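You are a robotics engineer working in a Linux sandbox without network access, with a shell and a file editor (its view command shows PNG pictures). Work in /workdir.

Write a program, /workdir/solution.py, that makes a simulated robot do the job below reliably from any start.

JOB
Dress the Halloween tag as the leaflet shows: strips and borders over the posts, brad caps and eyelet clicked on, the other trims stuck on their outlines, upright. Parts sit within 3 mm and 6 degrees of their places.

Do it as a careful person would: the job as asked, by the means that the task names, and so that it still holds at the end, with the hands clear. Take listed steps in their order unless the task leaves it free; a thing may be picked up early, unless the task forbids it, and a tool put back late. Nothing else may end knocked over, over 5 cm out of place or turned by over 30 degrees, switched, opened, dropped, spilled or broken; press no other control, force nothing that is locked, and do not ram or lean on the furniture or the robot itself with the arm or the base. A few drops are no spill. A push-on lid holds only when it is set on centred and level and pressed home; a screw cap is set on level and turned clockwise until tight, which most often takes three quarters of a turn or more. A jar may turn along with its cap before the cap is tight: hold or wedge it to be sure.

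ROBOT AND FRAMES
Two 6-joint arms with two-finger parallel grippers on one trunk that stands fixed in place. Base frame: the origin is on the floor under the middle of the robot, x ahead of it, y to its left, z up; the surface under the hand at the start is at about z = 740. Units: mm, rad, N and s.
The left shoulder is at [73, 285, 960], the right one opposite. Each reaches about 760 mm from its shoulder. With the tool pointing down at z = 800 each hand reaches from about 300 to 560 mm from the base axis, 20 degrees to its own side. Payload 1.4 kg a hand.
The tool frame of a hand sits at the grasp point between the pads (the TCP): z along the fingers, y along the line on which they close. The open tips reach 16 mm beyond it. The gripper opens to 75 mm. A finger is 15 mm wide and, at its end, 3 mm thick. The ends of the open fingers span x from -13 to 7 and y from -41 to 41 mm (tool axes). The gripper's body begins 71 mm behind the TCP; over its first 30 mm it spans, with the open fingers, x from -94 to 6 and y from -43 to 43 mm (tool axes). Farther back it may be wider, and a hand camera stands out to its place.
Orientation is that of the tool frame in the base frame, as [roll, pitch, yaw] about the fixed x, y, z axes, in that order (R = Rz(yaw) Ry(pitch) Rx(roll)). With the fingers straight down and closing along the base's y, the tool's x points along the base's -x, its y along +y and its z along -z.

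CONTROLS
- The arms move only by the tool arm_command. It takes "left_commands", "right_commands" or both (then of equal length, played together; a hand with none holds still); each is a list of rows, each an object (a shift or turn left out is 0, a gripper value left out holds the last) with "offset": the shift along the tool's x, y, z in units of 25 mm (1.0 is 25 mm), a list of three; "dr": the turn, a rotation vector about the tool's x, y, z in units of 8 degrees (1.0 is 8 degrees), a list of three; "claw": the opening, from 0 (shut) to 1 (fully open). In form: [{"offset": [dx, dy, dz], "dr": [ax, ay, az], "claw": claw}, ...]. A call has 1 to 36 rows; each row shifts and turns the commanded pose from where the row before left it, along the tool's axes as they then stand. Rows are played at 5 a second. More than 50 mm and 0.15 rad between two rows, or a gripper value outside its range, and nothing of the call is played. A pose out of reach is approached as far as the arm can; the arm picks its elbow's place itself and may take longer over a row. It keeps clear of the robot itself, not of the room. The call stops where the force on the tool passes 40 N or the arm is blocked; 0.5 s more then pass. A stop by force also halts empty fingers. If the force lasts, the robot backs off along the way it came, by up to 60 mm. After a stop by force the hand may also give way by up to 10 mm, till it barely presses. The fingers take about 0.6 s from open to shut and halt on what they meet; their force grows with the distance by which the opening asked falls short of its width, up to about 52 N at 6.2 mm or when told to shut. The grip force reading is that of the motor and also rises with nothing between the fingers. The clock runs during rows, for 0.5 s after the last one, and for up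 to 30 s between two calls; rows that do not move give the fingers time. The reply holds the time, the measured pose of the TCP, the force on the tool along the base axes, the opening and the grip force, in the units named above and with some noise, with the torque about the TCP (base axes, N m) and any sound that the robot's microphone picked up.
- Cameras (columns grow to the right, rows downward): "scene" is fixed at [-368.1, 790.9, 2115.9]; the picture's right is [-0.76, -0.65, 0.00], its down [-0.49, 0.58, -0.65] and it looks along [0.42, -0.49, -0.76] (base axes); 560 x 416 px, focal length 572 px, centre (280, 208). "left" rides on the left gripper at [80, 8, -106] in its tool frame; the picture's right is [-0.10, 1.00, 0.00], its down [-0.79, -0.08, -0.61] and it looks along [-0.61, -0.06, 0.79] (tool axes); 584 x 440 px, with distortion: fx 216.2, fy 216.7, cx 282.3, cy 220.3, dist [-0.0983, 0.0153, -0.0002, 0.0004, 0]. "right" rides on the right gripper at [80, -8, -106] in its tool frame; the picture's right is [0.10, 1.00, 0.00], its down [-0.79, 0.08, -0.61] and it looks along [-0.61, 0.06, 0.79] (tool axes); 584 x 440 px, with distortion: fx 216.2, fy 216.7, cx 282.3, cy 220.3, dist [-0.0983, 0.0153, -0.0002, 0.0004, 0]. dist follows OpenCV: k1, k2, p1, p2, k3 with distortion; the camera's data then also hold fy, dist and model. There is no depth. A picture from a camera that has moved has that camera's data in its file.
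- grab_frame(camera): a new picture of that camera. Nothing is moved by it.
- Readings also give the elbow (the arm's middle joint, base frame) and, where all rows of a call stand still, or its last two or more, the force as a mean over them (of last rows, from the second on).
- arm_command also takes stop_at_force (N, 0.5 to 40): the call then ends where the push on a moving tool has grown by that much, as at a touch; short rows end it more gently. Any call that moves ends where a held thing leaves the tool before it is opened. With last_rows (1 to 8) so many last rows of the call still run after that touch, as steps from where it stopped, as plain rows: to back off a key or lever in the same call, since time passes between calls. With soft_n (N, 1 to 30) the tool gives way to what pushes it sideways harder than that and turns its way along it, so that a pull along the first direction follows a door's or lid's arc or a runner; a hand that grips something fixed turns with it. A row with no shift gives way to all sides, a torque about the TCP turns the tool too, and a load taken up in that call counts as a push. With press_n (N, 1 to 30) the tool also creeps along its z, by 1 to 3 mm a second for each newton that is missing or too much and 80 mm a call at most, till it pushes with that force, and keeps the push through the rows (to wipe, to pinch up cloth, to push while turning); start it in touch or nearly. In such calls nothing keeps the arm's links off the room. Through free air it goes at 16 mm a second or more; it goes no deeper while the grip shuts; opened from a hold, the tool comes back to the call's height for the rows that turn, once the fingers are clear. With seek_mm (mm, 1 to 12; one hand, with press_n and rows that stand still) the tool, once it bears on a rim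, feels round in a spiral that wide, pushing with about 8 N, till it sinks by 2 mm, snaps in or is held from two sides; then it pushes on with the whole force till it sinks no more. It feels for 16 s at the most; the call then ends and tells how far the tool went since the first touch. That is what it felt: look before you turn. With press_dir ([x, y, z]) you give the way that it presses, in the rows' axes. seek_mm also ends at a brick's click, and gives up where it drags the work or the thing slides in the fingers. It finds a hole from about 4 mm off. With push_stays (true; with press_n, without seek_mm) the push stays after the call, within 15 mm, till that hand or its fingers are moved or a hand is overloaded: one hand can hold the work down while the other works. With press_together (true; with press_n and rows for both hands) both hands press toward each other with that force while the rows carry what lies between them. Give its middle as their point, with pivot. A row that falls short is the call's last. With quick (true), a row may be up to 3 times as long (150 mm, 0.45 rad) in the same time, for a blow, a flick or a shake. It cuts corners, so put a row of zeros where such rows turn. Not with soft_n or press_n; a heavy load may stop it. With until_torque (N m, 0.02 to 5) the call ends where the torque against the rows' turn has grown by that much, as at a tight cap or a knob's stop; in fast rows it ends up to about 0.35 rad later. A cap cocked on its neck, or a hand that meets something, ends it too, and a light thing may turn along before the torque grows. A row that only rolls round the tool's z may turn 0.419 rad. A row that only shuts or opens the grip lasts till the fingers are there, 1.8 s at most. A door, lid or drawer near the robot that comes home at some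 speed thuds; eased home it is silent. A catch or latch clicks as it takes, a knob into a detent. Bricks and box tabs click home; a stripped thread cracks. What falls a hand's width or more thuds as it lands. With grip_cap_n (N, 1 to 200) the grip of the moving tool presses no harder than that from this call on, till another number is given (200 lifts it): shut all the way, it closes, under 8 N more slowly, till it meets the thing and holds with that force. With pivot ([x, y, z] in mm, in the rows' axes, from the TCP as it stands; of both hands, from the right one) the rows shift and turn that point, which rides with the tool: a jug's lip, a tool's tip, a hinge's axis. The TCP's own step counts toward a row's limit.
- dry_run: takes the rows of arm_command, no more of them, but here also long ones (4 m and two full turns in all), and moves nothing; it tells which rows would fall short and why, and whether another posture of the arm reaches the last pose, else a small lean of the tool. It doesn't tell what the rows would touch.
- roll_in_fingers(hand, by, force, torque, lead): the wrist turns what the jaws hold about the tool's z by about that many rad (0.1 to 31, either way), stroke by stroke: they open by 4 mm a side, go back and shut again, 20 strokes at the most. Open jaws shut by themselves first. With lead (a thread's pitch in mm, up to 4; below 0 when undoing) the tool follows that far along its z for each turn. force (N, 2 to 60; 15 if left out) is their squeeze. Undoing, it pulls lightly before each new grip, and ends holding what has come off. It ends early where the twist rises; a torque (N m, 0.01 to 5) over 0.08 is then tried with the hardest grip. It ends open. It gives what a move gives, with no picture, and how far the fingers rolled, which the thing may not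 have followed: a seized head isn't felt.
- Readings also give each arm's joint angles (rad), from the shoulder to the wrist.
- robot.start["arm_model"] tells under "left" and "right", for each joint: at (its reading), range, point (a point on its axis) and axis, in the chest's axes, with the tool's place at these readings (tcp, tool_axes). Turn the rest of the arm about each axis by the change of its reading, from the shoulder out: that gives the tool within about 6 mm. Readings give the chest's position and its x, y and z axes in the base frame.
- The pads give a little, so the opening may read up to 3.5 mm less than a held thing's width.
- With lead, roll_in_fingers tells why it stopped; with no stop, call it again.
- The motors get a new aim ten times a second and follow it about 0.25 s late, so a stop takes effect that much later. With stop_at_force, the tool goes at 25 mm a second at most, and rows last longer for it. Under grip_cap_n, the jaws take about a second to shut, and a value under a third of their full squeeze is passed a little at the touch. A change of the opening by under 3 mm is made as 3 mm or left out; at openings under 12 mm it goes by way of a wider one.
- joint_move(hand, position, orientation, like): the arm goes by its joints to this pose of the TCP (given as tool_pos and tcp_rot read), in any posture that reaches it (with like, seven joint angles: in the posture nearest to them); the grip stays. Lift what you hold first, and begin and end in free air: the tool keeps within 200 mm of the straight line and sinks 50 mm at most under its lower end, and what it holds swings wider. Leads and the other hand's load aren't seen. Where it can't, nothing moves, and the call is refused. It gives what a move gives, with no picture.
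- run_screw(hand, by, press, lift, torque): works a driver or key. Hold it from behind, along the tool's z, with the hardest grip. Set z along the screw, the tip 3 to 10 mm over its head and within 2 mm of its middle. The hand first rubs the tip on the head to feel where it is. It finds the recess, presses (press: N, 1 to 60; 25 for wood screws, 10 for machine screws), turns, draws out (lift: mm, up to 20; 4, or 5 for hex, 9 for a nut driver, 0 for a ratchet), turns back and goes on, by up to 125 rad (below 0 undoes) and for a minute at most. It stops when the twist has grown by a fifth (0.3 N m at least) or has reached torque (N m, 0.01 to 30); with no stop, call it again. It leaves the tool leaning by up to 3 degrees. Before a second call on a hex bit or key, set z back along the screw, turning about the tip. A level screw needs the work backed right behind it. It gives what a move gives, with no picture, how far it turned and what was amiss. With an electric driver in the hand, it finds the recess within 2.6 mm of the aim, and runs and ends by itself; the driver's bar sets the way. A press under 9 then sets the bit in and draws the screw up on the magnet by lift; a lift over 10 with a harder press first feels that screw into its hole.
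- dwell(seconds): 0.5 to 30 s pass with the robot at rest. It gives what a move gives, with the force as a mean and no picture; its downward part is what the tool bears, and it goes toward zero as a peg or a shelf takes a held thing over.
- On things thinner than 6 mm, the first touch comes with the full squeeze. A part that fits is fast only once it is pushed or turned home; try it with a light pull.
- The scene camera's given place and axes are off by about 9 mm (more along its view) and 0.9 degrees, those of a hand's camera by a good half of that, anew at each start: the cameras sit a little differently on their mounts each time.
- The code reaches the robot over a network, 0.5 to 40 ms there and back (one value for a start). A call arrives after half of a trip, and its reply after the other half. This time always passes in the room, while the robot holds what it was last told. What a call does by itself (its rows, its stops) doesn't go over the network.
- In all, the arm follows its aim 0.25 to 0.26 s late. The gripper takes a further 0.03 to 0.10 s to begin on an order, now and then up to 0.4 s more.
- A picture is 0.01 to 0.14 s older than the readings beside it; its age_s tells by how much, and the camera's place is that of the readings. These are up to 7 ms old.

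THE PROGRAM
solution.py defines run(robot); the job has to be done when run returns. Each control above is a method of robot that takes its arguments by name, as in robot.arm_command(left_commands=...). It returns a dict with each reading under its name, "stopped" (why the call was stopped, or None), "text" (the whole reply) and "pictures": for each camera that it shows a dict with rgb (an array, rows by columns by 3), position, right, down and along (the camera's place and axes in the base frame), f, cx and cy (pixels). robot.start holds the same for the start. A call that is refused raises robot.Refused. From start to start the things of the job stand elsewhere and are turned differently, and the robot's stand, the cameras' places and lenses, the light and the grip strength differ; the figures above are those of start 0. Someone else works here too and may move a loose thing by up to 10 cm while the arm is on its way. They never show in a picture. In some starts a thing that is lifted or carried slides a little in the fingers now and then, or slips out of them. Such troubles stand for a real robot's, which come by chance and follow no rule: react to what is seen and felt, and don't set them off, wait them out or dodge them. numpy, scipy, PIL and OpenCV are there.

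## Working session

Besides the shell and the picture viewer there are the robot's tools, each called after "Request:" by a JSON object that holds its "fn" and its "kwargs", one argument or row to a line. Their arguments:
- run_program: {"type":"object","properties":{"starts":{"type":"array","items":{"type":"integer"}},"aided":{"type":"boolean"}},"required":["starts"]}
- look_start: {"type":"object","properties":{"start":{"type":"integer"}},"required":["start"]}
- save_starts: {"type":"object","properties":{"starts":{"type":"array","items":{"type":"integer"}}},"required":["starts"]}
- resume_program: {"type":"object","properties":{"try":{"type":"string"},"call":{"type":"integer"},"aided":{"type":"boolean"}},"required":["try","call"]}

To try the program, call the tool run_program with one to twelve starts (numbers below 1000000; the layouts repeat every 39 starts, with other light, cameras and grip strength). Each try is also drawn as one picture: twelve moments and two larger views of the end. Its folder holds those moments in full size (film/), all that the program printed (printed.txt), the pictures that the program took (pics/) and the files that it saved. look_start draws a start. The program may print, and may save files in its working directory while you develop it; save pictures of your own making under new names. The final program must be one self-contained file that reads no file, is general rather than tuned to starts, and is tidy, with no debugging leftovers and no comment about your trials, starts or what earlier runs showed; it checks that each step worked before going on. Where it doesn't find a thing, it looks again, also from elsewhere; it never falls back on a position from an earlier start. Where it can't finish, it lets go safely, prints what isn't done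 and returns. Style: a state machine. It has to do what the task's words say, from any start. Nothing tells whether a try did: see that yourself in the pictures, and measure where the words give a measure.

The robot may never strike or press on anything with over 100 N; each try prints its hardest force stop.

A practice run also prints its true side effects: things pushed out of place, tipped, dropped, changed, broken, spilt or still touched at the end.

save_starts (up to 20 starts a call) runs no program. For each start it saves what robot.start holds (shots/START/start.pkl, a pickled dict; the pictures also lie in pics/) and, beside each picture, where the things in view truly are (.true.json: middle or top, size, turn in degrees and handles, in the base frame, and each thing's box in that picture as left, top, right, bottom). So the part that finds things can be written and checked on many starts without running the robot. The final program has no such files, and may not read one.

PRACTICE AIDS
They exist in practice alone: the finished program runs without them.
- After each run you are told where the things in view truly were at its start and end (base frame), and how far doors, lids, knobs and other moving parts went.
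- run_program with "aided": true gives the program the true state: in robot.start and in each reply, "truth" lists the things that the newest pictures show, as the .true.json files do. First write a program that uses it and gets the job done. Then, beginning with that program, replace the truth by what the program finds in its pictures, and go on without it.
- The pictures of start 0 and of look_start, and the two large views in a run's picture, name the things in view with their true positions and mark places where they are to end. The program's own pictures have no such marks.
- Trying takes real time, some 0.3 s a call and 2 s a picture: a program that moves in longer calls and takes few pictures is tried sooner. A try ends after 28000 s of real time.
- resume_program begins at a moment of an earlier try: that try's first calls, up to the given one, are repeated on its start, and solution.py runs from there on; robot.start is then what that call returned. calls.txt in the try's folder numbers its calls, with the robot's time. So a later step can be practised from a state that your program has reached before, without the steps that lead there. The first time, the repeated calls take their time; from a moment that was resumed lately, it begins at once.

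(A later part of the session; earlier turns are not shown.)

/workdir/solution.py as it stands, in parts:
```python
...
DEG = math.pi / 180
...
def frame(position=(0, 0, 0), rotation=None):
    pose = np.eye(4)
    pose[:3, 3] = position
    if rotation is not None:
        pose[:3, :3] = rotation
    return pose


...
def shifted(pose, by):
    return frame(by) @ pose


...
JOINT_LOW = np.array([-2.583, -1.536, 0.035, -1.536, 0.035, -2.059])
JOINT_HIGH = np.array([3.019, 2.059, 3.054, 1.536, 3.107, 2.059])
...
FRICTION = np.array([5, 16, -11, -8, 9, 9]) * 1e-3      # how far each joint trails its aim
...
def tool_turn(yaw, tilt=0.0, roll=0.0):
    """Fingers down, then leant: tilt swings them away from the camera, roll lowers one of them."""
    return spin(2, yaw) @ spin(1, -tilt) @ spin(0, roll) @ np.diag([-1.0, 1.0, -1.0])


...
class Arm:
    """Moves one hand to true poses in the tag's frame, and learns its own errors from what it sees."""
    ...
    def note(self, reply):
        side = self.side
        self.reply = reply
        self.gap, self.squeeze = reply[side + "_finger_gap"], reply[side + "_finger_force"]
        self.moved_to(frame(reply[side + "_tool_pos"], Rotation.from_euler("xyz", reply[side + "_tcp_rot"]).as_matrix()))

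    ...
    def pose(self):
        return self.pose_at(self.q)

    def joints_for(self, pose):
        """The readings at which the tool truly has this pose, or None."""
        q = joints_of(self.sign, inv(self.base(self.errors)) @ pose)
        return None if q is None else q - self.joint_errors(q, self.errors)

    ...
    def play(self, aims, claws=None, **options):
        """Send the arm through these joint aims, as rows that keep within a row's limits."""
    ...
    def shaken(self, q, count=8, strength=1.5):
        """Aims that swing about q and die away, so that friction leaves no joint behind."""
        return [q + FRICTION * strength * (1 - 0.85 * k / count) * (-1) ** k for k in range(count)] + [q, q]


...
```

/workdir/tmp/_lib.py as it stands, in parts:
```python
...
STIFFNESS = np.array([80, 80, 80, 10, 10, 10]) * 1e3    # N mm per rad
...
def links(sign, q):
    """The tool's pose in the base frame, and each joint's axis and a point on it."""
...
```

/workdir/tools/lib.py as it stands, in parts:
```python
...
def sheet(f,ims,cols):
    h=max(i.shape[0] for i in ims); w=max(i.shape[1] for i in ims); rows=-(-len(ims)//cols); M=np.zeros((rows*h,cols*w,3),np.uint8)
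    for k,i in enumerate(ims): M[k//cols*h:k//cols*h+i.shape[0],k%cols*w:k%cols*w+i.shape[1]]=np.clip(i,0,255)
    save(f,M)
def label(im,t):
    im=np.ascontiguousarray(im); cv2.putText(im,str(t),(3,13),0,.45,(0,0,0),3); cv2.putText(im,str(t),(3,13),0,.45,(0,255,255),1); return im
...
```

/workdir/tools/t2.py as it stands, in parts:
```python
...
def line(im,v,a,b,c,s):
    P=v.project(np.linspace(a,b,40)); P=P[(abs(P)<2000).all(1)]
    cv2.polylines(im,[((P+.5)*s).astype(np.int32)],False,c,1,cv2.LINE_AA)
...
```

View /workdir/tmp/a.png

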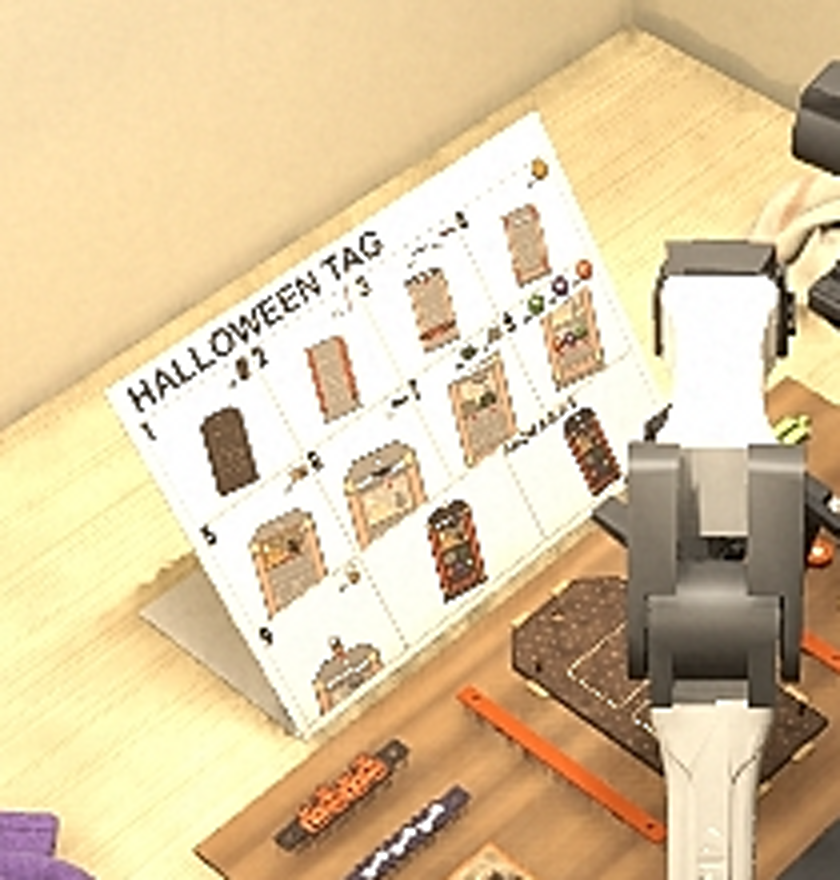

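```bash
cd /workdir && cat > dev/x1.py <<'E'


import pickle, time
np.set_printoptions(precision=2,suppress=True,linewidth=200)
LOG=[]
def go(arm,p,yaw=0,tilt=0,roll=0,claw=None,shake=True):
    q=arm.joints_for(frame(p,tool_turn(yaw*DEG,tilt*DEG,roll*DEG)))
    if q is None or (q<JOINT_LOW).any() or (q>JOINT_HIGH).any(): print('no ik',p,yaw,tilt,roll); return False
    a=[q]+(arm.shaken(q) if shake else [q])
    if not arm.play(a,[claw]*len(a)): print('STOP',arm.reply['stopped']); return False
    if shake: arm.aim=arm.q.copy()
    return True
E
cat > dev/e6.py <<'E'
def run(robot):
    L,R=Arm(robot,'left'),Arm(robot,'right')
    rng=np.random.default_rng(1); out=[]
    def step(tag,aims,goal):
        a0,q0=L.aim.copy(),L.q.copy(); L.play(aims); out.append(dict(tag=tag,a0=a0,q0=q0,aims=np.array(aims),goal=goal.copy(),q=L.q.copy(),t=L.reply['t']))
    try:
        go(R,(-200,-500,200),0,10,shake=False)
        for p,y,t in (((-100,40,90),-30,5),((90,0,90),-30,30)):
            go(L,p,y,t); go(L,p,y,t)
            P=L.pose.copy()
            for k in range(10):
                d=rng.normal(size=3)*(1.5 if k%2 else 4); goal=L.joints_for(shifted(P,d))
                for it in range(3):
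                    miss=goal-L.q; aim=goal+np.sign(miss)*abs(FRICTION)*(abs(miss)>4e-4)
                    step('sign%d'%it,[aim,aim],goal)
                    if it==0 and k<3: step('wait',[aim]*5,goal)
            for s,n in ((1.5,8),(1.2,4),(1.8,6),(2.5,8)):
                go(L,P[:3,3],y,t)
                for k in range(6):
                    d=rng.normal(size=3)*(1.5 if k%2 else 4); goal=L.joints_for(shifted(P,d))
                    step('shake%.1f_%d'%(s,n),L.shaken(goal,n,s),goal)
    finally:
        pickle.dump(out,open('log.pkl','wb'))
E
cat src/*.py dev/x1.py dev/e6.py > solution.py
```

```text
(no output)
```

Request:
{"fn": "run_program", "kwargs": {
  "starts": [0,1]
}}

```text
start 0: the program ran to its end; ended at 210 s after 127 calls; force stops 0; side effects: none; picture: runs/010_start0/film.png
truly, at the start (base frame, mm): glitter strip middle [390.0, 90.0, 757.0], turned -90.0 degrees; glitter strip middle [390.0, -120.0, 757.0], turned -90.0 degrees; pumpkin border middle [490.0, 215.0, 757.0], turned -90.0 degrees; bone border middle [425.0, 215.0, 757.0], turned -90.0 degrees; cat picture middle [350.0, 215.0, 759.0], turned -90.0 degrees; poison label middle [485.0, -205.0, 760.0], turned -90.0 degrees; venom label middle [485.0, -285.0, 760.0], turned -90.0 degrees; paper rosette middle [383.0, -196.0, 755.0], turned -39.0 degrees; paper rosette middle [352.0, -312.0, 755.0], turned -60.0 degrees; paper rosette middle [395.0, -284.0, 755.0], turned -72.0 degrees; chipboard bat middle [266.0, 215.0, 760.0], turned -90.0 degrees; brad cap middle [284.0, -222.0, 754.0], turned 178.0 degrees; brad cap middle [287.0, -164.0, 754.0], turned 36.0 degrees; brad cap middle [333.0, -174.0, 754.0], turned 35.0 degrees; brad cap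 middle [313.0, -414.0, 746.0], turned 134.0 degrees; tufted eyelet middle [256.0, -314.0, 757.0], turned -168.0 degrees
truly, at the end (base frame, mm): glitter strip middle [390.0, 90.0, 757.0], turned -90.0 degrees; glitter strip middle [390.0, -120.0, 757.0], turned -90.0 degrees; pumpkin border middle [490.0, 215.0, 757.0], turned -90.0 degrees; bone border middle [425.0, 215.0, 757.0], turned -90.0 degrees; cat picture middle [350.0, 215.0, 759.0], turned -90.0 degrees; poison label middle [485.0, -205.0, 760.0], turned -90.0 degrees; venom label middle [485.0, -285.0, 760.0], turned -90.0 degrees; paper rosette middle [383.0, -196.0, 755.0], turned -39.0 degrees; paper rosette middle [352.0, -312.0, 755.0], turned -60.0 degrees; paper rosette middle [395.0, -284.0, 755.0], turned -72.0 degrees; chipboard bat middle [266.0, 215.0, 760.0], turned -90.0 degrees; brad cap middle [284.0, -222.0, 754.0], turned 178.0 degrees; brad cap middle [287.0, -164.0, 754.0], turned 36.0 degrees; brad cap middle [333.0, -174.0, 754.0], turned 35.0 degrees; brad cap middle [313.0, -414.0, 746.0], turned 134.0 degrees; tufted eyelet middle [256.0, -314.0, 757.0], turned -168.0 degrees

start 1: the program ran to its end; ended at 206 s after 127 calls; force stops 0; side effects: none; picture: runs/010_start1/film.png
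truly, at the start (base frame, mm): glitter strip middle [490.0, 90.0, 757.0], turned -90.0 degrees; glitter strip middle [490.0, -120.0, 757.0], turned -90.0 degrees; pumpkin border middle [590.0, 215.0, 757.0], turned -90.0 degrees; bone border middle [525.0, 215.0, 757.0], turned -90.0 degrees; cat picture middle [450.0, 215.0, 759.0], turned -90.0 degrees; poison label middle [585.0, -205.0, 760.0], turned -90.0 degrees; venom label middle [585.0, -285.0, 760.0], turned -90.0 degrees; paper rosette middle [461.0, -214.0, 755.0], turned -107.0 degrees; paper rosette middle [510.0, -245.0, 763.0], turned -90.0 degrees; paper rosette middle [469.0, -293.0, 755.0], turned -46.0 degrees; chipboard bat middle [366.0, 215.0, 760.0], turned -90.0 degrees; brad cap middle [398.0, -302.0, 754.0], turned -24.0 degrees; brad cap middle [403.0, -247.0, 754.0], turned -5.0 degrees; brad cap middle [352.0, -143.0, 754.0], turned -141.0 degrees; brad cap middle [287.0, -314.0, 746.0], turned -93.0 degrees; tufted eyelet middle [339.0, -43.0, 757.0], turned -45.0 degrees
truly, at the end (base frame, mm): glitter strip middle [490.0, 90.0, 757.0], turned -90.0 degrees; glitter strip middle [490.0, -120.0, 757.0], turned -90.0 degrees; pumpkin border middle [590.0, 215.0, 757.0], turned -90.0 degrees; bone border middle [525.0, 215.0, 757.0], turned -90.0 degrees; cat picture middle [450.0, 215.0, 759.0], turned -90.0 degrees; venom label middle [585.0, -285.0, 760.0], turned -90.0 degrees; paper rosette middle [461.0, -214.0, 755.0], turned -107.0 degrees; paper rosette middle [510.0, -245.0, 763.0], turned -90.0 degrees; paper rosette middle [469.0, -293.0, 755.0], turned -46.0 degrees; chipboard bat middle [366.0, 215.0, 760.0], turned -90.0 degrees; brad cap middle [398.0, -302.0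, 754.0], turned -24.0 degrees; brad cap middle [403.0, -247.0, 754.0], turned -5.0 degrees; brad cap middle [352.0, -143.0, 754.0], turned -141.0 degrees; brad cap middle [287.0, -314.0, 746.0], turned -93.0 degrees; tufted eyelet middle [339.0, -43.0, 757.0], turned -45.0 degrees; jumbo tag middle [490.0, -15.0, 756.0], turned -90.0 degrees
```

```bash
cd /workdir && python3 - <<'E'
exec(open('/workdir/tools/lib.py').read())
np.set_printoptions(precision=1)
for s in (0,1):
    L=pickle.load(open(f'runs/010_start{s}/log.pkl','rb')); h=len(L)//2
    for part in (L[:h],L[h:]):
        print('start',s,part[0]['q'])
        for tag in dict.fromkeys(d['tag'] for d in part):
            D=[d for d in part if d['tag']==tag]
            E=np.array([links(-1,d['q'])[0][:3,3]-links(-1,d['goal'])[0][:3,3] for d in D]); J=np.array([d['q']-d['goal'] for d in D])*1e3
            print('%-12s'%tag,'rms',np.sqrt((E**2).mean(0)),'sd',E.std(0),'joint mean',J.mean(0),'sd',J.std(0))
L=pickle.load(open(f'runs/010_start0/log.pkl','rb'))
for d in L[:18]: print('%-6s'%d['tag'],'want',(d['goal']-d['q0'])*1e3,'moved',(d['q']-d['q0'])*1e3,'aim-q',(d['aims'][-1]-d['q'])*1e3)
E
```

```text
start 0 [0.6 0.6 1.6 0.9 1.6 0.1]
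sign0        rms [1.1 0.8 1.4] sd [1.1 0.8 1. ] joint mean [-0.3 -2.9  0.4  0.4  0.4  0.2] sd [2.  3.4 5.9 7.9 4.7 3.9]
wait         rms [1.6 0.6 0.7] sd [1.4 0.6 0.2] joint mean [ 1.1 -3.9  3.4 -0.9 -0.4  1.7] sd [2.7 2.1 3.3 7.  1.4 3.3]
sign1        rms [1.1 1.2 1.6] sd [1.1 1.2 1.6] joint mean [-0.   1.1 -1.1 -0.2  1.3 -0.3] sd [2.9 2.9 5.2 5.3 4.1 4.7]
sign2        rms [1.2 1.1 0.9] sd [1.1 0.9 0.9] joint mean [-0.9  0.  -0.4  1.1  3.1  1.2] sd [2.1 3.2 6.6 7.3 4.6 5.7]
shake1.5_8   rms [0.7 0.8 0.9] sd [0.6 0.8 0.9] joint mean [ 0.3 -2.5  3.5 -1.7  1.  -0.8] sd [0.8 1.6 2.  2.  0.8 0.7]
shake1.2_4   rms [1.1 0.9 1.3] sd [0.5 0.8 1.1] joint mean [-1.1  0.9 -4.6  1.6 -1.2 -0.8] sd [1.9 3.1 3.9 3.5 0.8 1.3]
shake1.8_6   rms [0.5 0.8 0.9] sd [0.4 0.7 0.9] joint mean [-0.5 -0.5  0.  -2.1 -3.6 -4.2] sd [1.5 2.  1.  0.9 1.8 2.3]
shake2.5_8   rms [1.2 0.9 0.8] sd [1.2 0.7 0.5] joint mean [ 0.6  0.4 -3.5  2.4  1.2  4.8] sd [1.2 3.4 4.9 3.6 1.3 2.4]
start 0 [ 0.5  0.9  1.   0.6  1.5 -0. ]
sign0        rms [1.6 1.5 2.3] sd [1.  1.1 1.8] joint mean [  0.2   3.2 -10.8   4.2  -1.2  -0.8] sd [1.  3.9 6.2 5.2 5.2 4.8]
wait         rms [1.7 1.8 2. ] sd [1.5 1.3 1.8] joint mean [  0.6   5.1 -12.9   7.3  -3.5  -2.6] sd [0.8 0.4 5.5 3.4 2.6 4.4]
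sign1        rms [1.8 1.6 2.1] sd [1.8 1.5 2. ] joint mean [-0.6  2.8 -3.2  4.  -0.6 -3.4] sd [2.3 3.9 7.8 8.6 3.6 5.8]
sign2        rms [1.  0.9 1.2] sd [0.7 0.9 1. ] joint mean [-0.1  1.4 -4.6  1.8  0.9 -1.7] sd [1.9 2.  6.4 7.1 4.5 2. ]
shake1.5_8   rms [0.7 0.4 2.3] sd [0.6 0.4 1.7] joint mean [ 0.1  1.7  2.9 -3.3 -0.6  1.3] sd [0.6 3.  1.6 2.3 1.7 0.6]
shake1.2_4   rms [0.9 0.8 4.5] sd [0.7 0.7 3.3] joint mean [ -0.   -0.8  14.6 -14.8  -1.2  -2.6] sd [1.5 7.3 5.5 4.4 1.8 2.3]
shake1.8_6   rms [0.7 0.5 2.5] sd [0.7 0.5 1.6] joint mean [-0.8  1.5  4.9 -5.5 -2.4 -0.1] sd [1.3 3.  2.4 2.7 2.5 1.2]
shake2.5_8   rms [0.6 1.2 2.5] sd [0.6 0.6 1.1] joint mean [ 1.2 -5.5  2.9 -2.6 -1.5  0.8] sd [0.9 3.8 6.8 3.8 1.9 1.3]
start 1 [0.6 0.6 1.6 0.9 1.6 0.1]
sign0        rms [1.  0.7 1.2] sd [0.9 0.7 1.1] joint mean [ 0.7 -2.9  2.8 -1.2 -0.9 -2.9] sd [2.1 3.6 5.2 4.3 5.8 4.5]
wait         rms [0.9 0.5 0.5] sd [0.8 0.2 0.3] joint mean [-0.5 -1.9  1.2  1.1 -0.  -0.5] sd [1.5 1.3 2.8 0.8 6.5 5.2]
sign1        rms [1.3 1.2 1.6] sd [1.3 1.2 1.6] joint mean [-0.6 -0.3  2.5 -2.8 -2.4 -2.2] sd [2.9 3.8 5.  3.4 4.6 4.3]
sign2        rms [1.4 0.7 1.3] sd [1.1 0.6 1.3] joint mean [ 0.8 -1.   2.9 -0.3 -1.2 -3.3] sd [2.3 4.2 3.6 3.1 3.6 2.8]
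shake1.5_8   rms [0.7 0.5 1.3] sd [0.4 0.5 0.2] joint mean [-0.4 -2.8 -1.1  0.6  0.5  3.6] sd [1.  1.8 2.6 1.6 1.2 1.3]
shake1.2_4   rms [0.9 0.5 1. ] sd [0.8 0.5 1. ] joint mean [-0.6 -0.8  1.3 -2.4 -0.3  2.7] sd [2.  1.9 2.6 1.3 1.2 1.3]
shake1.8_6   rms [0.6 0.7 0.9] sd [0.6 0.7 0.9] joint mean [-0.3  0.5 -1.1  1.7 -0.7 -1.9] sd [1.2 2.  3.  2.8 1.5 2. ]
shake2.5_8   rms [0.6 0.7 0.9] sd [0.4 0.5 0.8] joint mean [-1.5 -4.3  6.1 -3.4 -1.5  3.8] sd [1.  2.6 3.  3.4 1.6 1.7]
start 1 [ 0.5  0.9  1.   0.7  1.6 -0. ]
sign0        rms [1.8 1.2 3.2] sd [1.7 1.2 3.2] joint mean [ 0.3 -4.6 10.8 -7.4  0.6 -1.2] sd [1.5 5.7 7.6 5.5 3.3 3.9]
wait         rms [1.5 1.  4. ] sd [1.3 1.  3.5] joint mean [ 0.1 -5.7  5.5 -6.2  1.8 -3.3] sd [1.3 9.3 7.1 7.8 3.2 3.1]
sign1        rms [1.4 1.5 1.4] sd [1.4 1.4 1.3] joint mean [-1.2 -2.8  3.4 -2.4 -0.2 -0.1] sd [2.6 2.5 4.8 3.7 4.1 4.1]
sign2        rms [2.  1.6 2.5] sd [1.9 1.6 2.4] joint mean [ 0.6 -1.   3.5 -1.6  2.2 -2.8] sd [ 2.1  2.1 10.   4.1  4.   3.8]
shake1.5_8   rms [0.8 0.5 1.8] sd [0.7 0.5 1.5] joint mean [ 0.1 -3.   1.9  0.5 -1.   0.8] sd [1.  2.9 2.8 3.7 1.5 2.3]
shake1.2_4   rms [0.6 1.1 3. ] sd [0.6 0.5 2.7] joint mean [ 1.3 -1.4 -2.6  2.  -1.   0.3] sd [1.4 6.9 5.7 3.4 1.2 1.6]
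shake1.8_6   rms [0.7 0.8 2. ] sd [0.6 0.5 1.9] joint mean [ 0.3  1.8  0.  -3.8 -1.3  0.4] sd [0.8 4.8 5.4 2.8 1.9 1.6]
shake2.5_8   rms [0.6 0.9 1.6] sd [0.6 0.7 0.8] joint mean [  0.7   2.6 -11.   10.6  -1.3  -1.6] sd [1.2 3.1 5.3 2.3 2.1 2.4]
sign0  want [-8.4 -4.9  2.4  2.5 -0.7 -8.4] moved [-5.4 -7.9  5.2  2.6 -0.3 -3.4] aim-q [ -8.  -13.    8.2   7.8  -9.4 -14. ]
wait   want [-3.   3.  -2.8 -0.2 -0.4 -5. ] moved [0. 0. 0. 0. 0. 0.] aim-q [ -8.  -13.    8.2   7.8  -9.4 -14. ]
sign1  want [-3.   3.  -2.8 -0.2 -0.4 -5. ] moved [ -5.4   4.8 -12.7   4.6  -3.7 -11.4] aim-q [-2.6 14.2 -1.1 -4.8 -5.8 -2.6]
sign2  want [ 2.4 -1.8  9.9 -4.8  3.2  6.4] moved [  4.8  -3.2  13.5 -11.1  11.5  12.8] aim-q [  2.5 -14.6   7.4  -1.7   0.8   2.6]
sign0  want [ 6.2 -3.3  6.9  0.6 -7.5  2.2] moved [ 8.8 -4.9  6.1  7.8 -9.9  4.9] aim-q [  2.3 -14.4  11.8   0.8  -6.7   6.3]
wait   want [-2.7  1.6  0.8 -7.2  2.3 -2.7] moved [ 0.1 -0.3  0.5 -0.2  0.   0.1] aim-q [  2.2 -14.1  11.3   1.   -6.7   6.1]
sign1  want [-2.8  1.9  0.3 -7.   2.3 -2.9] moved [ -7.7   3.7   0.4 -11.4   6.4  -5.8] aim-q [-0.1 14.2 -0.1 -3.6  4.9 -6.1]
sign2  want [ 4.9 -1.8 -0.1  4.4 -4.1  2.9] moved [ 6.2 -2.8  0.6 11.8 -4.1 13.2] aim-q [  3.7 -14.9  -0.6   0.6  -9.   -1.3]
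sign0  want [ -2.9  -2.7   2.1  -6.5  -0.1 -11.9] moved [ -5.5  -9.1   9.7 -16.6   0.6 -14.6] aim-q [-2.5 -9.6  3.4  2.2 -0.8 -6.4]
wait   want [ 2.5  6.4 -7.6 10.2 -0.8  2.6] moved [-0.2 -0.4  0.1  0.2 -0.  -0.2] aim-q [-2.3 -9.3  3.3  2.  -0.7 -6.2]
sign1  want [ 2.7  6.7 -7.7 10.  -0.7  2.8] moved [  4.4   7.8 -12.2  13.   -3.3   8.5] aim-q [ 3.3 14.9 -6.5  4.9 -6.5  3.4]
sign2  want [-1.7 -1.1  4.5 -3.1  2.5 -5.6] moved [ -5.5  -2.1   4.3  -4.1   9.4 -12.4] aim-q [ -1.2 -15.   11.2  -6.9   2.1  -2.2]
sign0  want [  4.5  14.4 -18.9   6.8  -6.8   7.5] moved [  6.   13.5 -25.8  14.3  -9.3  13. ] aim-q [ 3.5 16.9 -4.1  0.5 -6.5  3.5]
sign1  want [-1.5  0.9  6.9 -7.5  2.5 -5.5] moved [ -5.5   5.6   9.7 -12.2   8.8 -13.4] aim-q [-1.  11.3  8.3 -3.3  2.7 -1. ]
sign2  want [ 4.  -4.7 -2.7  4.7 -6.3  8. ] moved [  5.2  -5.  -10.4  14.4  -9.1  12.1] aim-q [  3.8 -15.7  -3.3  -1.7  -6.1   4.8]
sign0  want [  5.1  -4.1  26.7 -24.2   3.4   2.1] moved [  4.6 -11.8  29.9 -28.9  10.7   1.5] aim-q [ 5.5 -8.4  7.8 -3.2  1.7  9.6]
sign1  want [ 0.5  7.6 -3.2  4.8 -7.3  0.6] moved [  0.8   7.3  -7.4  10.9 -10.3   2.9] aim-q [ 4.7 16.3 -6.8  1.9 -6.   6.7]
sign2  want [-0.3  0.3  4.2 -6.1  3.  -2.3] moved [ -0.8  -0.4   8.  -13.2  12.4  -5.9] aim-q [ 0.5  0.7  7.1 -0.9 -0.4 -5.4]
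```

```bash
cd /workdir && cat > dev/e6.py <<'E'
def run(robot):
    L,R=Arm(robot,'left'),Arm(robot,'right')
    rng=np.random.default_rng(1); out=[]
    def step(tag,aims):
        L.play(aims); out.append(dict(tag=tag,aim=L.aim.copy(),q=L.q.copy(),F=L.reply['left_force'],T=L.reply['left_ft_torque'],t=L.reply['t']))
    try:
        go(R,(-200,-500,200),0,10,shake=False)
        go(L,(0,40,90),-30,15); go(L,(0,40,90),-30,15)
        q0=L.q.copy(); step('s',[q0])
        u=np.array([.6,1.3,-1.3,-1,1,1])*1e-3
        for k in list(range(2,40,2))+list(range(40,-10,-2))+list(range(-10,21,2)): step('ramp',[q0+u*k])
        for k in (30,40,50,60,50,40,30,20,10,0,-10,0,10,20,30):
            a=L.aim.copy(); step('slow',list(np.linspace(a,q0+u*k,6)[1:]))
    finally:
        pickle.dump(out,open('log.pkl','wb'))
E
cat src/*.py dev/x1.py dev/e6.py > solution.py; cat tools/plt.py
```

```text
import numpy as np, cv2
def plot(series,w=380,h=300,title=''):
    im=np.full((h,w,3),255,np.uint8)
    X=np.concatenate([s[0] for s in series]); Y=np.concatenate([s[1] for s in series])
    x0,x1,y0,y1=X.min(),X.max()+1e-9,Y.min(),Y.max()+1e-9
    f=lambda x,y:(int(10+(x-x0)/(x1-x0)*(w-20)),int(h-10-(y-y0)/(y1-y0)*(h-30)))
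    if y0<0<y1: cv2.line(im,f(x0,0),f(x1,0),(200,200,200))
    if x0<0<x1: cv2.line(im,f(0,y0),f(0,y1),(200,200,200))
    for k,s in enumerate(series):
        c=[(200,0,0),(0,0,220),(0,150,0),(0,150,200)][k%4]; p=[f(a,b) for a,b in zip(s[0],s[1])]
        for q in p: cv2.circle(im,q,2,c,-1)
        if len(s)<3:
            for a,b in zip(p,p[1:]): cv2.line(im,a,b,c)
    cv2.putText(im,f'{title} x[{x0:.3g},{x1:.3g}] y[{y0:.3g},{y1:.3g}]',(4,12),0,.42,(0,0,0),1)
    return im
def sheet(f,ims,cols):
    while len(ims)%cols: ims.append(ims[0]*0)
    cv2.imwrite(f,np.vstack([np.hstack(ims[i:i+cols]) for i in range(0,len(ims),cols)]))
```

Request:
{"fn": "run_program", "kwargs": {
  "starts": [0]
}}

```text
start 0: the program ran to its end; ended at 77 s after 79 calls; force stops 0; side effects: none; picture: runs/011_start0/film.png
truly, at the start (base frame, mm): glitter strip middle [390.0, 90.0, 757.0], turned -90.0 degrees; glitter strip middle [390.0, -120.0, 757.0], turned -90.0 degrees; pumpkin border middle [490.0, 215.0, 757.0], turned -90.0 degrees; bone border middle [425.0, 215.0, 757.0], turned -90.0 degrees; cat picture middle [350.0, 215.0, 759.0], turned -90.0 degrees; poison label middle [485.0, -205.0, 760.0], turned -90.0 degrees; venom label middle [485.0, -285.0, 760.0], turned -90.0 degrees; paper rosette middle [383.0, -196.0, 755.0], turned -39.0 degrees; paper rosette middle [352.0, -312.0, 755.0], turned -60.0 degrees; paper rosette middle [395.0, -284.0, 755.0], turned -72.0 degrees; chipboard bat middle [266.0, 215.0, 760.0], turned -90.0 degrees; brad cap middle [284.0, -222.0, 754.0], turned 178.0 degrees; brad cap middle [287.0, -164.0, 754.0], turned 36.0 degrees; brad cap middle [333.0, -174.0, 754.0], turned 35.0 degrees; brad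 cap middle [313.0, -414.0, 746.0], turned 134.0 degrees; tufted eyelet middle [256.0, -314.0, 757.0], turned -168.0 degrees
truly, at the end (base frame, mm): glitter strip middle [390.0, 90.0, 757.0], turned -90.0 degrees; glitter strip middle [390.0, -120.0, 757.0], turned -90.0 degrees; pumpkin border middle [490.0, 215.0, 757.0], turned -90.0 degrees; bone border middle [425.0, 215.0, 757.0], turned -90.0 degrees; cat picture middle [350.0, 215.0, 759.0], turned -90.0 degrees; poison label middle [485.0, -205.0, 760.0], turned -90.0 degrees; venom label middle [485.0, -285.0, 760.0], turned -90.0 degrees; paper rosette middle [383.0, -196.0, 755.0], turned -39.0 degrees; paper rosette middle [352.0, -312.0, 755.0], turned -60.0 degrees; paper rosette middle [395.0, -284.0, 755.0], turned -72.0 degrees; chipboard bat middle [266.0, 215.0, 760.0], turned -90.0 degrees; brad cap middle [284.0, -222.0, 754.0], turned 178.0 degrees; brad cap middle [287.0, -164.0, 754.0], turned 36.0 degrees; brad cap middle [333.0, -174.0, 754.0], turned 35.0 degrees; brad cap middle [313.0, -414.0, 746.0], turned 134.0 degrees; tufted eyelet middle [256.0, -314.0, 757.0], turned -168.0 degrees
```

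```bash
cd /workdir && python3 - <<'E'
exec(open('/workdir/tools/lib.py').read())
L=pickle.load(open(f'runs/011_start0/log.pkl','rb'))
A=np.array([d['aim'] for d in L]);Q=np.array([d['q'] for d in L]); D=[]
for d in L:
    P,ax,pt=links(-1,d['q']); D.append(-(np.cross(ax,P[:3,3]-pt)@d['F']+ax@d['T']*1e3)/STIFFNESS)
D=np.array(D); ims=[]
for j in range(6):
    im=np.full((330,640,3),255,np.uint8); sg=1 if A[5,j]>A[0,j] else -1
    for y in range(-20,90,10): cv2.line(im,(0,int(260-y*3.2)),(640,int(260-y*3.2)),(220,220,220))
    for Y,c in ((A[:,j],(0,0,0)),(Q[:,j],(255,0,0)),(Q[:,j]+D[:,j],(0,150,0))):
        P=np.c_[np.arange(len(Y))*8+5,260-(Y-A[0,j])*sg*3200].astype(np.int32); cv2.polylines(im,[P],False,c,1,cv2.LINE_AA)
        for p in P: cv2.circle(im,tuple(int(v) for v in p),2,c,-1)
    ims.append(label(im,j))
sheet('tmp/a.png',ims,2)
E
```

```text
(no output)
```

View /workdir/tmp/a.png

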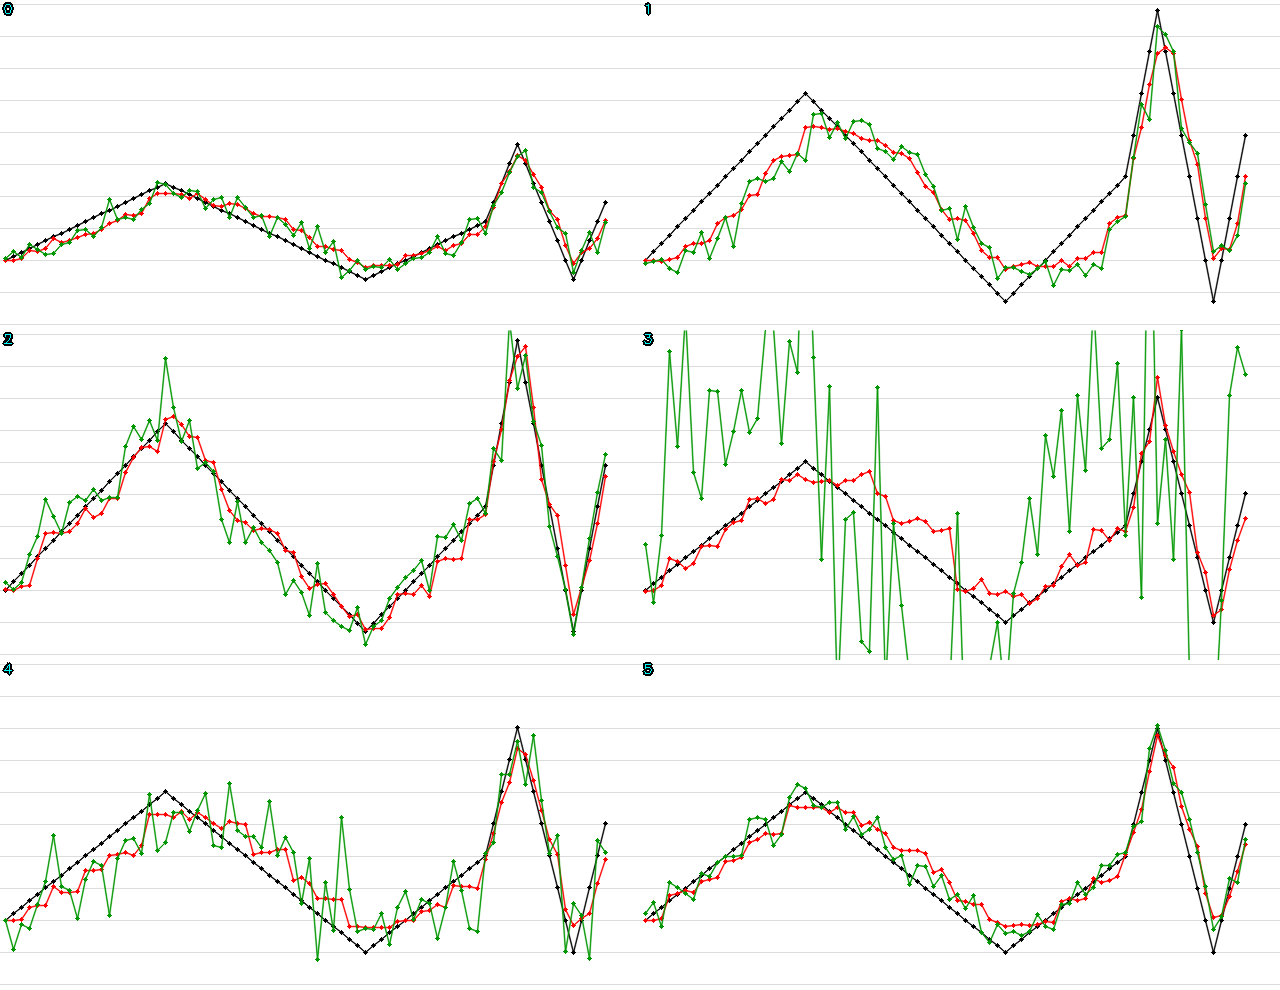

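```bash
cd /workdir && cat > dev/e6.py <<'E'
def run(robot):
    L,R=Arm(robot,'left'),Arm(robot,'right')
    rng=np.random.default_rng(1); out=[]
    LAG=np.array([3.5,13,5,5,6,5])*1e-3
    def step(tag,aims,goal):
        a0,q0=L.aim.copy(),L.q.copy(); L.play(aims); out.append(dict(tag=tag,a0=a0,q0=q0,aims=np.array(aims),goal=goal.copy(),q=L.q.copy(),t=L.reply['t']))
    try:
        go(R,(-200,-500,200),0,10,shake=False)
        for p,y,t in (((-100,40,90),-30,5),((90,0,90),-30,30)):
            for share in (0.,0.5,0.9):
                go(L,p,y,t); go(L,p,y,t)
                P=L.pose.copy()
                for k in range(6):
                    d=rng.normal(size=3)*3; goal=L.joints_for(shifted(P,d))
                    for it in range(5):
                        miss=goal-L.q; aim=L.aim+miss; low=goal+np.clip(miss/2e-3,-1,1)*LAG*share
                        aim=np.where((low-aim)*miss>0,np.where(abs(miss)>1e-3,low,aim),aim)
                        step('%.1f it%d'%(share,it),[(L.aim+aim)/2,aim],goal)
    finally:
        pickle.dump(out,open('log.pkl','wb'))
E
cat src/*.py dev/x1.py dev/e6.py > solution.py
```

```text
(no output)
```

Request:
{"fn": "run_program", "kwargs": {
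  "starts": [0]
}}

```text
start 0: the program ran to its end; ended at 206 s after 193 calls; force stops 0; side effects: none; picture: runs/012_start0/film.png
truly, at the start (base frame, mm): glitter strip middle [390.0, 90.0, 757.0], turned -90.0 degrees; glitter strip middle [390.0, -120.0, 757.0], turned -90.0 degrees; pumpkin border middle [490.0, 215.0, 757.0], turned -90.0 degrees; bone border middle [425.0, 215.0, 757.0], turned -90.0 degrees; cat picture middle [350.0, 215.0, 759.0], turned -90.0 degrees; poison label middle [485.0, -205.0, 760.0], turned -90.0 degrees; venom label middle [485.0, -285.0, 760.0], turned -90.0 degrees; paper rosette middle [383.0, -196.0, 755.0], turned -39.0 degrees; paper rosette middle [352.0, -312.0, 755.0], turned -60.0 degrees; paper rosette middle [395.0, -284.0, 755.0], turned -72.0 degrees; chipboard bat middle [266.0, 215.0, 760.0], turned -90.0 degrees; brad cap middle [284.0, -222.0, 754.0], turned 178.0 degrees; brad cap middle [287.0, -164.0, 754.0], turned 36.0 degrees; brad cap middle [333.0, -174.0, 754.0], turned 35.0 degrees; brad cap middle [313.0, -414.0, 746.0], turned 134.0 degrees; tufted eyelet middle [256.0, -314.0, 757.0], turned -168.0 degrees
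truly, at the end (base frame, mm): glitter strip middle [390.0, 90.0, 757.0], turned -90.0 degrees; glitter strip middle [390.0, -120.0, 757.0], turned -90.0 degrees; pumpkin border middle [490.0, 215.0, 757.0], turned -90.0 degrees; bone border middle [425.0, 215.0, 757.0], turned -90.0 degrees; cat picture middle [350.0, 215.0, 759.0], turned -90.0 degrees; poison label middle [485.0, -205.0, 760.0], turned -90.0 degrees; venom label middle [485.0, -285.0, 760.0], turned -90.0 degrees; paper rosette middle [383.0, -196.0, 755.0], turned -39.0 degrees; paper rosette middle [352.0, -312.0, 755.0], turned -60.0 degrees; paper rosette middle [395.0, -284.0, 755.0], turned -72.0 degrees; chipboard bat middle [266.0, 215.0, 760.0], turned -90.0 degrees; brad cap middle [284.0, -222.0, 754.0], turned 178.0 degrees; brad cap middle [287.0, -164.0, 754.0], turned 36.0 degrees; brad cap middle [333.0, -174.0, 754.0], turned 35.0 degrees; brad cap middle [313.0, -414.0, 746.0], turned 134.0 degrees; tufted eyelet middle [256.0, -314.0, 757.0], turned -168.0 degrees
```

```bash
cd /workdir && python3 - <<'E'
exec(open('/workdir/tools/lib.py').read())
np.set_printoptions(precision=1)
L=pickle.load(open(f'runs/012_start0/log.pkl','rb')); h=len(L)//2
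for part in (L[:h],L[h:]):
    for tag in dict.fromkeys(d['tag'] for d in part):
        D=[d for d in part if d['tag']==tag]
        E=np.array([links(-1,d['q'])[0][:3,3]-links(-1,d['goal'])[0][:3,3] for d in D]); J=np.array([d['q']-d['goal'] for d in D])*1e3
        print('%-12s'%tag,'rms',np.sqrt((E**2).mean(0)),'joint rms',np.sqrt((J**2).mean(0)))
E
```

```text
0.0 it0      rms [1.7 0.9 1.1] joint rms [2.5 5.4 7.8 3.9 1.  3.6]
0.0 it1      rms [0.6 0.6 1.4] joint rms [0.8 5.1 7.7 6.2 0.6 2.7]
0.0 it2      rms [1.2 0.7 1.4] joint rms [1.8 3.1 3.4 3.6 0.7 2. ]
0.0 it3      rms [1.1 0.9 1.1] joint rms [1.1 3.6 3.1 5.4 1.1 1.6]
0.0 it4      rms [0.9 0.5 1.1] joint rms [1.5 2.7 3.6 1.4 0.7 1.7]
0.5 it0      rms [1.6 0.7 1.9] joint rms [2.  7.  6.8 5.6 1.3 4.8]
0.5 it1      rms [1.2 0.7 1. ] joint rms [1.1 2.2 6.  3.1 1.3 2.4]
0.5 it2      rms [1.2 0.9 0.9] joint rms [2.4 1.6 5.2 3.4 2.7 3.5]
0.5 it3      rms [0.9 0.8 0.9] joint rms [1.1 3.5 7.1 4.6 0.6 2.5]
0.5 it4      rms [0.8 0.7 0.7] joint rms [1.8 3.  2.7 3.1 1.5 1.8]
0.9 it0      rms [0.9 1.  1.2] joint rms [1.2 4.7 6.  4.9 3.7 2.6]
0.9 it1      rms [1.1 0.8 0.9] joint rms [1.1 3.1 3.2 3.  1.4 2.1]
0.9 it2      rms [0.7 0.8 0.4] joint rms [2.  3.3 5.  6.4 2.1 1.2]
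0.9 it3      rms [1.1 1.1 1. ] joint rms [2.2 2.1 5.2 6.4 2.9 2.8]
0.9 it4      rms [1.  0.7 0.7] joint rms [1.1 3.  4.9 3.  2.2 2.8]
0.0 it0      rms [1.4 1.1 4.6] joint rms [ 2.8 10.5  7.5  5.8  2.8  3.8]
0.0 it1      rms [0.8 0.5 2.6] joint rms [1.  5.6 9.2 7.4 1.6 2.3]
0.0 it2      rms [0.7 0.6 1.5] joint rms [0.8 2.7 7.4 5.4 1.  3.2]
0.0 it3      rms [1.1 0.6 2. ] joint rms [1.1 3.  4.5 3.3 0.9 3. ]
0.0 it4      rms [1.9 1.3 3.1] joint rms [ 1.4  3.2 13.4 11.9  1.9  1.1]
0.5 it0      rms [1.5 0.8 3.8] joint rms [1.6 9.9 7.1 8.1 2.  2.8]
0.5 it1      rms [0.5 0.7 1. ] joint rms [1.4 2.3 5.3 5.4 2.4 1.2]
0.5 it2      rms [1.3 0.6 0.9] joint rms [2.  3.1 6.4 4.7 2.2 0.7]
0.5 it3      rms [0.8 0.6 1.5] joint rms [1.3 1.7 5.1 4.4 2.  0.8]
0.5 it4      rms [1.5 0.6 1.8] joint rms [1.2 2.8 8.2 3.2 1.5 0.8]
0.9 it0      rms [1.6 0.8 2.4] joint rms [1.8 2.2 8.1 7.2 2.6 1.9]
0.9 it1      rms [0.9 0.9 1.1] joint rms [1.7 2.1 4.3 4.8 2.  3.2]
0.9 it2      rms [1.4 1.2 1.3] joint rms [2.3 2.1 5.1 7.8 3.1 1.2]
0.9 it3      rms [0.5 0.9 1.6] joint rms [1.6 3.2 8.6 8.7 2.3 0.7]
0.9 it4      rms [0.9 1.1 1.8] joint rms [2.  0.7 6.2 9.4 2.1 3.2]
```

```bash
cd /workdir && cat > dev/e6.py <<'E'
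def run(robot):
    L,R=Arm(robot,'left'),Arm(robot,'right')
    def cmd(rows,**k):
        L.note(robot.arm_command(left_commands=[{'offset':[v/25 for v in r]} for r in rows],**k)); return np.r_[L.q*1e3,links(-1,L.q)[0][:3,3]]
    np.set_printoptions(precision=1)
    go(R,(-200,-500,200),0,10,shake=False)
    go(L,(0,40,120),-30,15); go(L,(0,40,120),-30,15)
    def series(name,seq,**k):
        X=np.array([cmd([(0,0,0)])]+[cmd(r,**k) for r in seq]); print(name); print((X[1:]-X[0]).T[[0,1,2,3,4,5,6,7,8]])
    series('tiny',[[(0,0,.001*(-1)**k)] for k in range(8)])
    series('0.1',[[(0,0,.1*(-1)**k)] for k in range(8)])
    series('0.5',[[(0,0,.5*(-1)**k)] for k in range(8)])
    series('same',[[(0,0,-20),(0,0,10),(0,0,5),(0,0,3),(0,0,2)]]*8)
    series('same slow',[[(0,0,-20),(0,0,0)]+[(0,0,1)]*20]*8)
    series('down 1',[[(0,0,1)]]*12)
E
cat src/*.py dev/x1.py dev/e6.py > solution.py
```

```text
(no output)
```

Request:
{"fn": "run_program", "kwargs": {
  "starts": [0]
}}

```text
start 0: the program ran to its end; ended at 91 s after 61 calls; force stops 0; side effects: none; picture: runs/013_start0/film.png
truly, at the start (base frame, mm): glitter strip middle [390.0, 90.0, 757.0], turned -90.0 degrees; glitter strip middle [390.0, -120.0, 757.0], turned -90.0 degrees; pumpkin border middle [490.0, 215.0, 757.0], turned -90.0 degrees; bone border middle [425.0, 215.0, 757.0], turned -90.0 degrees; cat picture middle [350.0, 215.0, 759.0], turned -90.0 degrees; poison label middle [485.0, -205.0, 760.0], turned -90.0 degrees; venom label middle [485.0, -285.0, 760.0], turned -90.0 degrees; paper rosette middle [383.0, -196.0, 755.0], turned -39.0 degrees; paper rosette middle [352.0, -312.0, 755.0], turned -60.0 degrees; paper rosette middle [395.0, -284.0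, 755.0], turned -72.0 degrees; chipboard bat middle [266.0, 215.0, 760.0], turned -90.0 degrees; brad cap middle [284.0, -222.0, 754.0], turned 178.0 degrees; brad cap middle [287.0, -164.0, 754.0], turned 36.0 degrees; brad cap middle [333.0, -174.0, 754.0], turned 35.0 degrees; brad cap middle [313.0, -414.0, 746.0], turned 134.0 degrees; tufted eyelet middle [256.0, -314.0, 757.0], turned -168.0 degrees
truly, at the end (base frame, mm): glitter strip middle [390.0, 90.0, 757.0], turned -90.0 degrees; glitter strip middle [390.0, -120.0, 757.0], turned -90.0 degrees; pumpkin border middle [490.0, 215.0, 757.0], turned -90.0 degrees; bone border middle [425.0, 215.0, 757.0], turned -90.0 degrees; cat picture middle [350.0, 215.0, 759.0], turned -90.0 degrees; poison label middle [485.0, -205.0, 760.0], turned -90.0 degrees; venom label middle [485.0, -285.0, 760.0], turned -90.0 degrees; paper rosette middle [383.0, -196.0, 755.0], turned -39.0 degrees; paper rosette middle [352.0, -312.0, 755.0], turned -60.0 degrees; paper rosette middle [395.0, -284.0, 755.0], turned -72.0 degrees; chipboard bat middle [266.0, 215.0, 760.0], turned -90.0 degrees; brad cap middle [284.0, -222.0, 754.0], turned 178.0 degrees; brad cap middle [287.0, -164.0, 754.0], turned 36.0 degrees; brad cap middle [333.0, -174.0, 754.0], turned 35.0 degrees; brad cap middle [313.0, -414.0, 746.0], turned 134.0 degrees; tufted eyelet middle [256.0, -314.0, 757.0], turned -168.0 degrees
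0.   0.1  0.1  0.1  0.1  0.1  0.1  0.1]
 [ 0.  -0.1 -0.1 -0.1 -0.1 -0.1 -0.1 -0.1]
 [-0.  -0.  -0.  -0.  -0.  -0.  -0.  -0. ]
 [ 0.1  0.1  0.1  0.1  0.1  0.1  0.1  0.1]]
0.1
[[ 0.   0.   0.  -0.2 -0.2 -1.4 -0.5 -0.6]
 [ 0.   0.   0.  -0.1 -0.2 -1.2 -1.1 -0.7]
 [ 0.   0.   0.   0.7  0.4  1.7  1.5  0.9]
 [ 0.   0.   0.  -0.5 -0.2 -0.5 -0.4 -0.1]
 [ 0.   0.   0.  -0.  -0.  -0.4 -0.1 -0.1]
 [ 0.   0.   0.  -0.2 -0.2 -1.4 -0.4 -0.5]
 [ 0.   0.   0.  -0.  -0.   0.1 -0.1 -0. ]
 [ 0.   0.   0.   0.1  0.1  0.7  0.3  0.3]
 [ 0.   0.   0.  -0.1  0.   0.1  0.1  0.1]]
0.5
[[ 0.2  0.2  0.1  0.3  0.3  0.3  0.3  0.3]
 [-1.9 -1.9 -1.5 -1.2 -1.2 -1.2 -1.2 -1.2]
 [ 3.5  3.5  3.1  3.   3.   3.   3.   3. ]
 [-3.5 -3.5 -3.6 -3.8 -3.8 -3.8 -3.8 -3.8]
 [ 0.   0.   0.   0.1  0.1  0.1  0.1  0.1]
 [ 0.2  0.2  0.1  0.3  0.3  0.3  0.3  0.3]
 [-0.  -0.   0.1  0.1  0.1  0.1  0.1  0.1]
 [-0.1 -0.1 -0.1 -0.2 -0.2 -0.2 -0.2 -0.2]
 [ 0.   0.  -0.1 -0.2 -0.2 -0.2 -0.2 -0.2]]
same
[[  0.2   1.    1.8   1.6   0.8   0.8   0.5   1.2]
 [-16.4 -17.8 -19.3 -15.3 -15.8 -15.9 -14.2 -14.6]
 [ -0.5   0.2   0.4  -2.   -5.9  -5.1  -7.1  -9.2]
 [  2.9   3.5   4.9   8.3   7.7   5.    9.4   9.8]
 [  0.3  -0.1   0.2   0.1  -0.1  -0.1   0.1  -0. ]
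 [  1.1  -0.    0.8   0.6  -0.2  -0.2   0.5   0.2]
 [  0.7   0.3  -0.1  -0.5   0.8   1.2   0.7   1. ]
 [ -0.5  -0.7  -0.9  -0.6  -0.9  -1.1  -0.7  -1.2]
 [  7.4   7.8   8.4   7.2   8.5   8.4   8.1   8.8]]
same slow
[[-1.6 -0.6 -0.9 -1.1  0.3  0.1  0.2 -0.1]
 [-0.1  0.8 -2.2 -1.1 -1.  -3.8 -3.8 -0.5]
 [ 2.1  3.1  6.   5.1  2.6  8.   7.8  0.9]
 [-2.   0.1 -1.8  0.  -1.5 -4.2 -6.   3.6]
 [-0.2  0.1  0.  -0.   0.1  0.3  0.6  0.5]
 [-0.6  0.4  0.1 -0.1  0.3  1.1  2.2  1.8]
 [ 0.3 -0.7 -0.7 -0.9 -0.3 -0.8 -0.4 -0.9]
 [ 0.7  0.7  0.9  1.1  0.   0.4  0.1  0.6]
 [-0.5 -1.2 -0.6 -0.9 -0.2 -0.4 -0.3 -0.1]]
down 1
[[  1.8   0.6   0.5   0.2   0.6   1.8   1.2   1.3   2.1   0.7   0.5   0.5]
 [ -1.2   2.8   3.9   8.8   8.4  10.   13.5  13.1  12.8  17.2  17.8  22.2]
 [  2.6   3.1   4.    3.4   6.2   7.4   6.6   7.3  10.5   9.9  11.5  10. ]
 [ -7.4 -10.  -16.  -16.2 -20.6 -23.5 -24.1 -24.4 -30.3 -31.1 -36.3 -36.3]
 [ -0.1  -0.1  -0.2  -0.2   0.1  -0.1   0.    0.1   0.   -0.1  -0.2  -0.2]
 [ -0.2  -0.4  -0.5  -0.8   0.5  -0.2   0.2   0.3   0.1  -0.3  -0.5  -0.5]
 [  0.6   1.    2.    1.9   2.1   2.    2.2   2.1   2.4   2.7   3.4   3.4]
 [ -1.3  -0.9  -1.4  -1.2  -1.5  -2.1  -1.9  -1.9  -2.5  -1.9  -2.2  -2.2]
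 [  0.   -1.9  -2.5  -4.5  -5.   -6.   -7.3  -7.3  -7.9  -9.7 -10.3 -11.9]]
```

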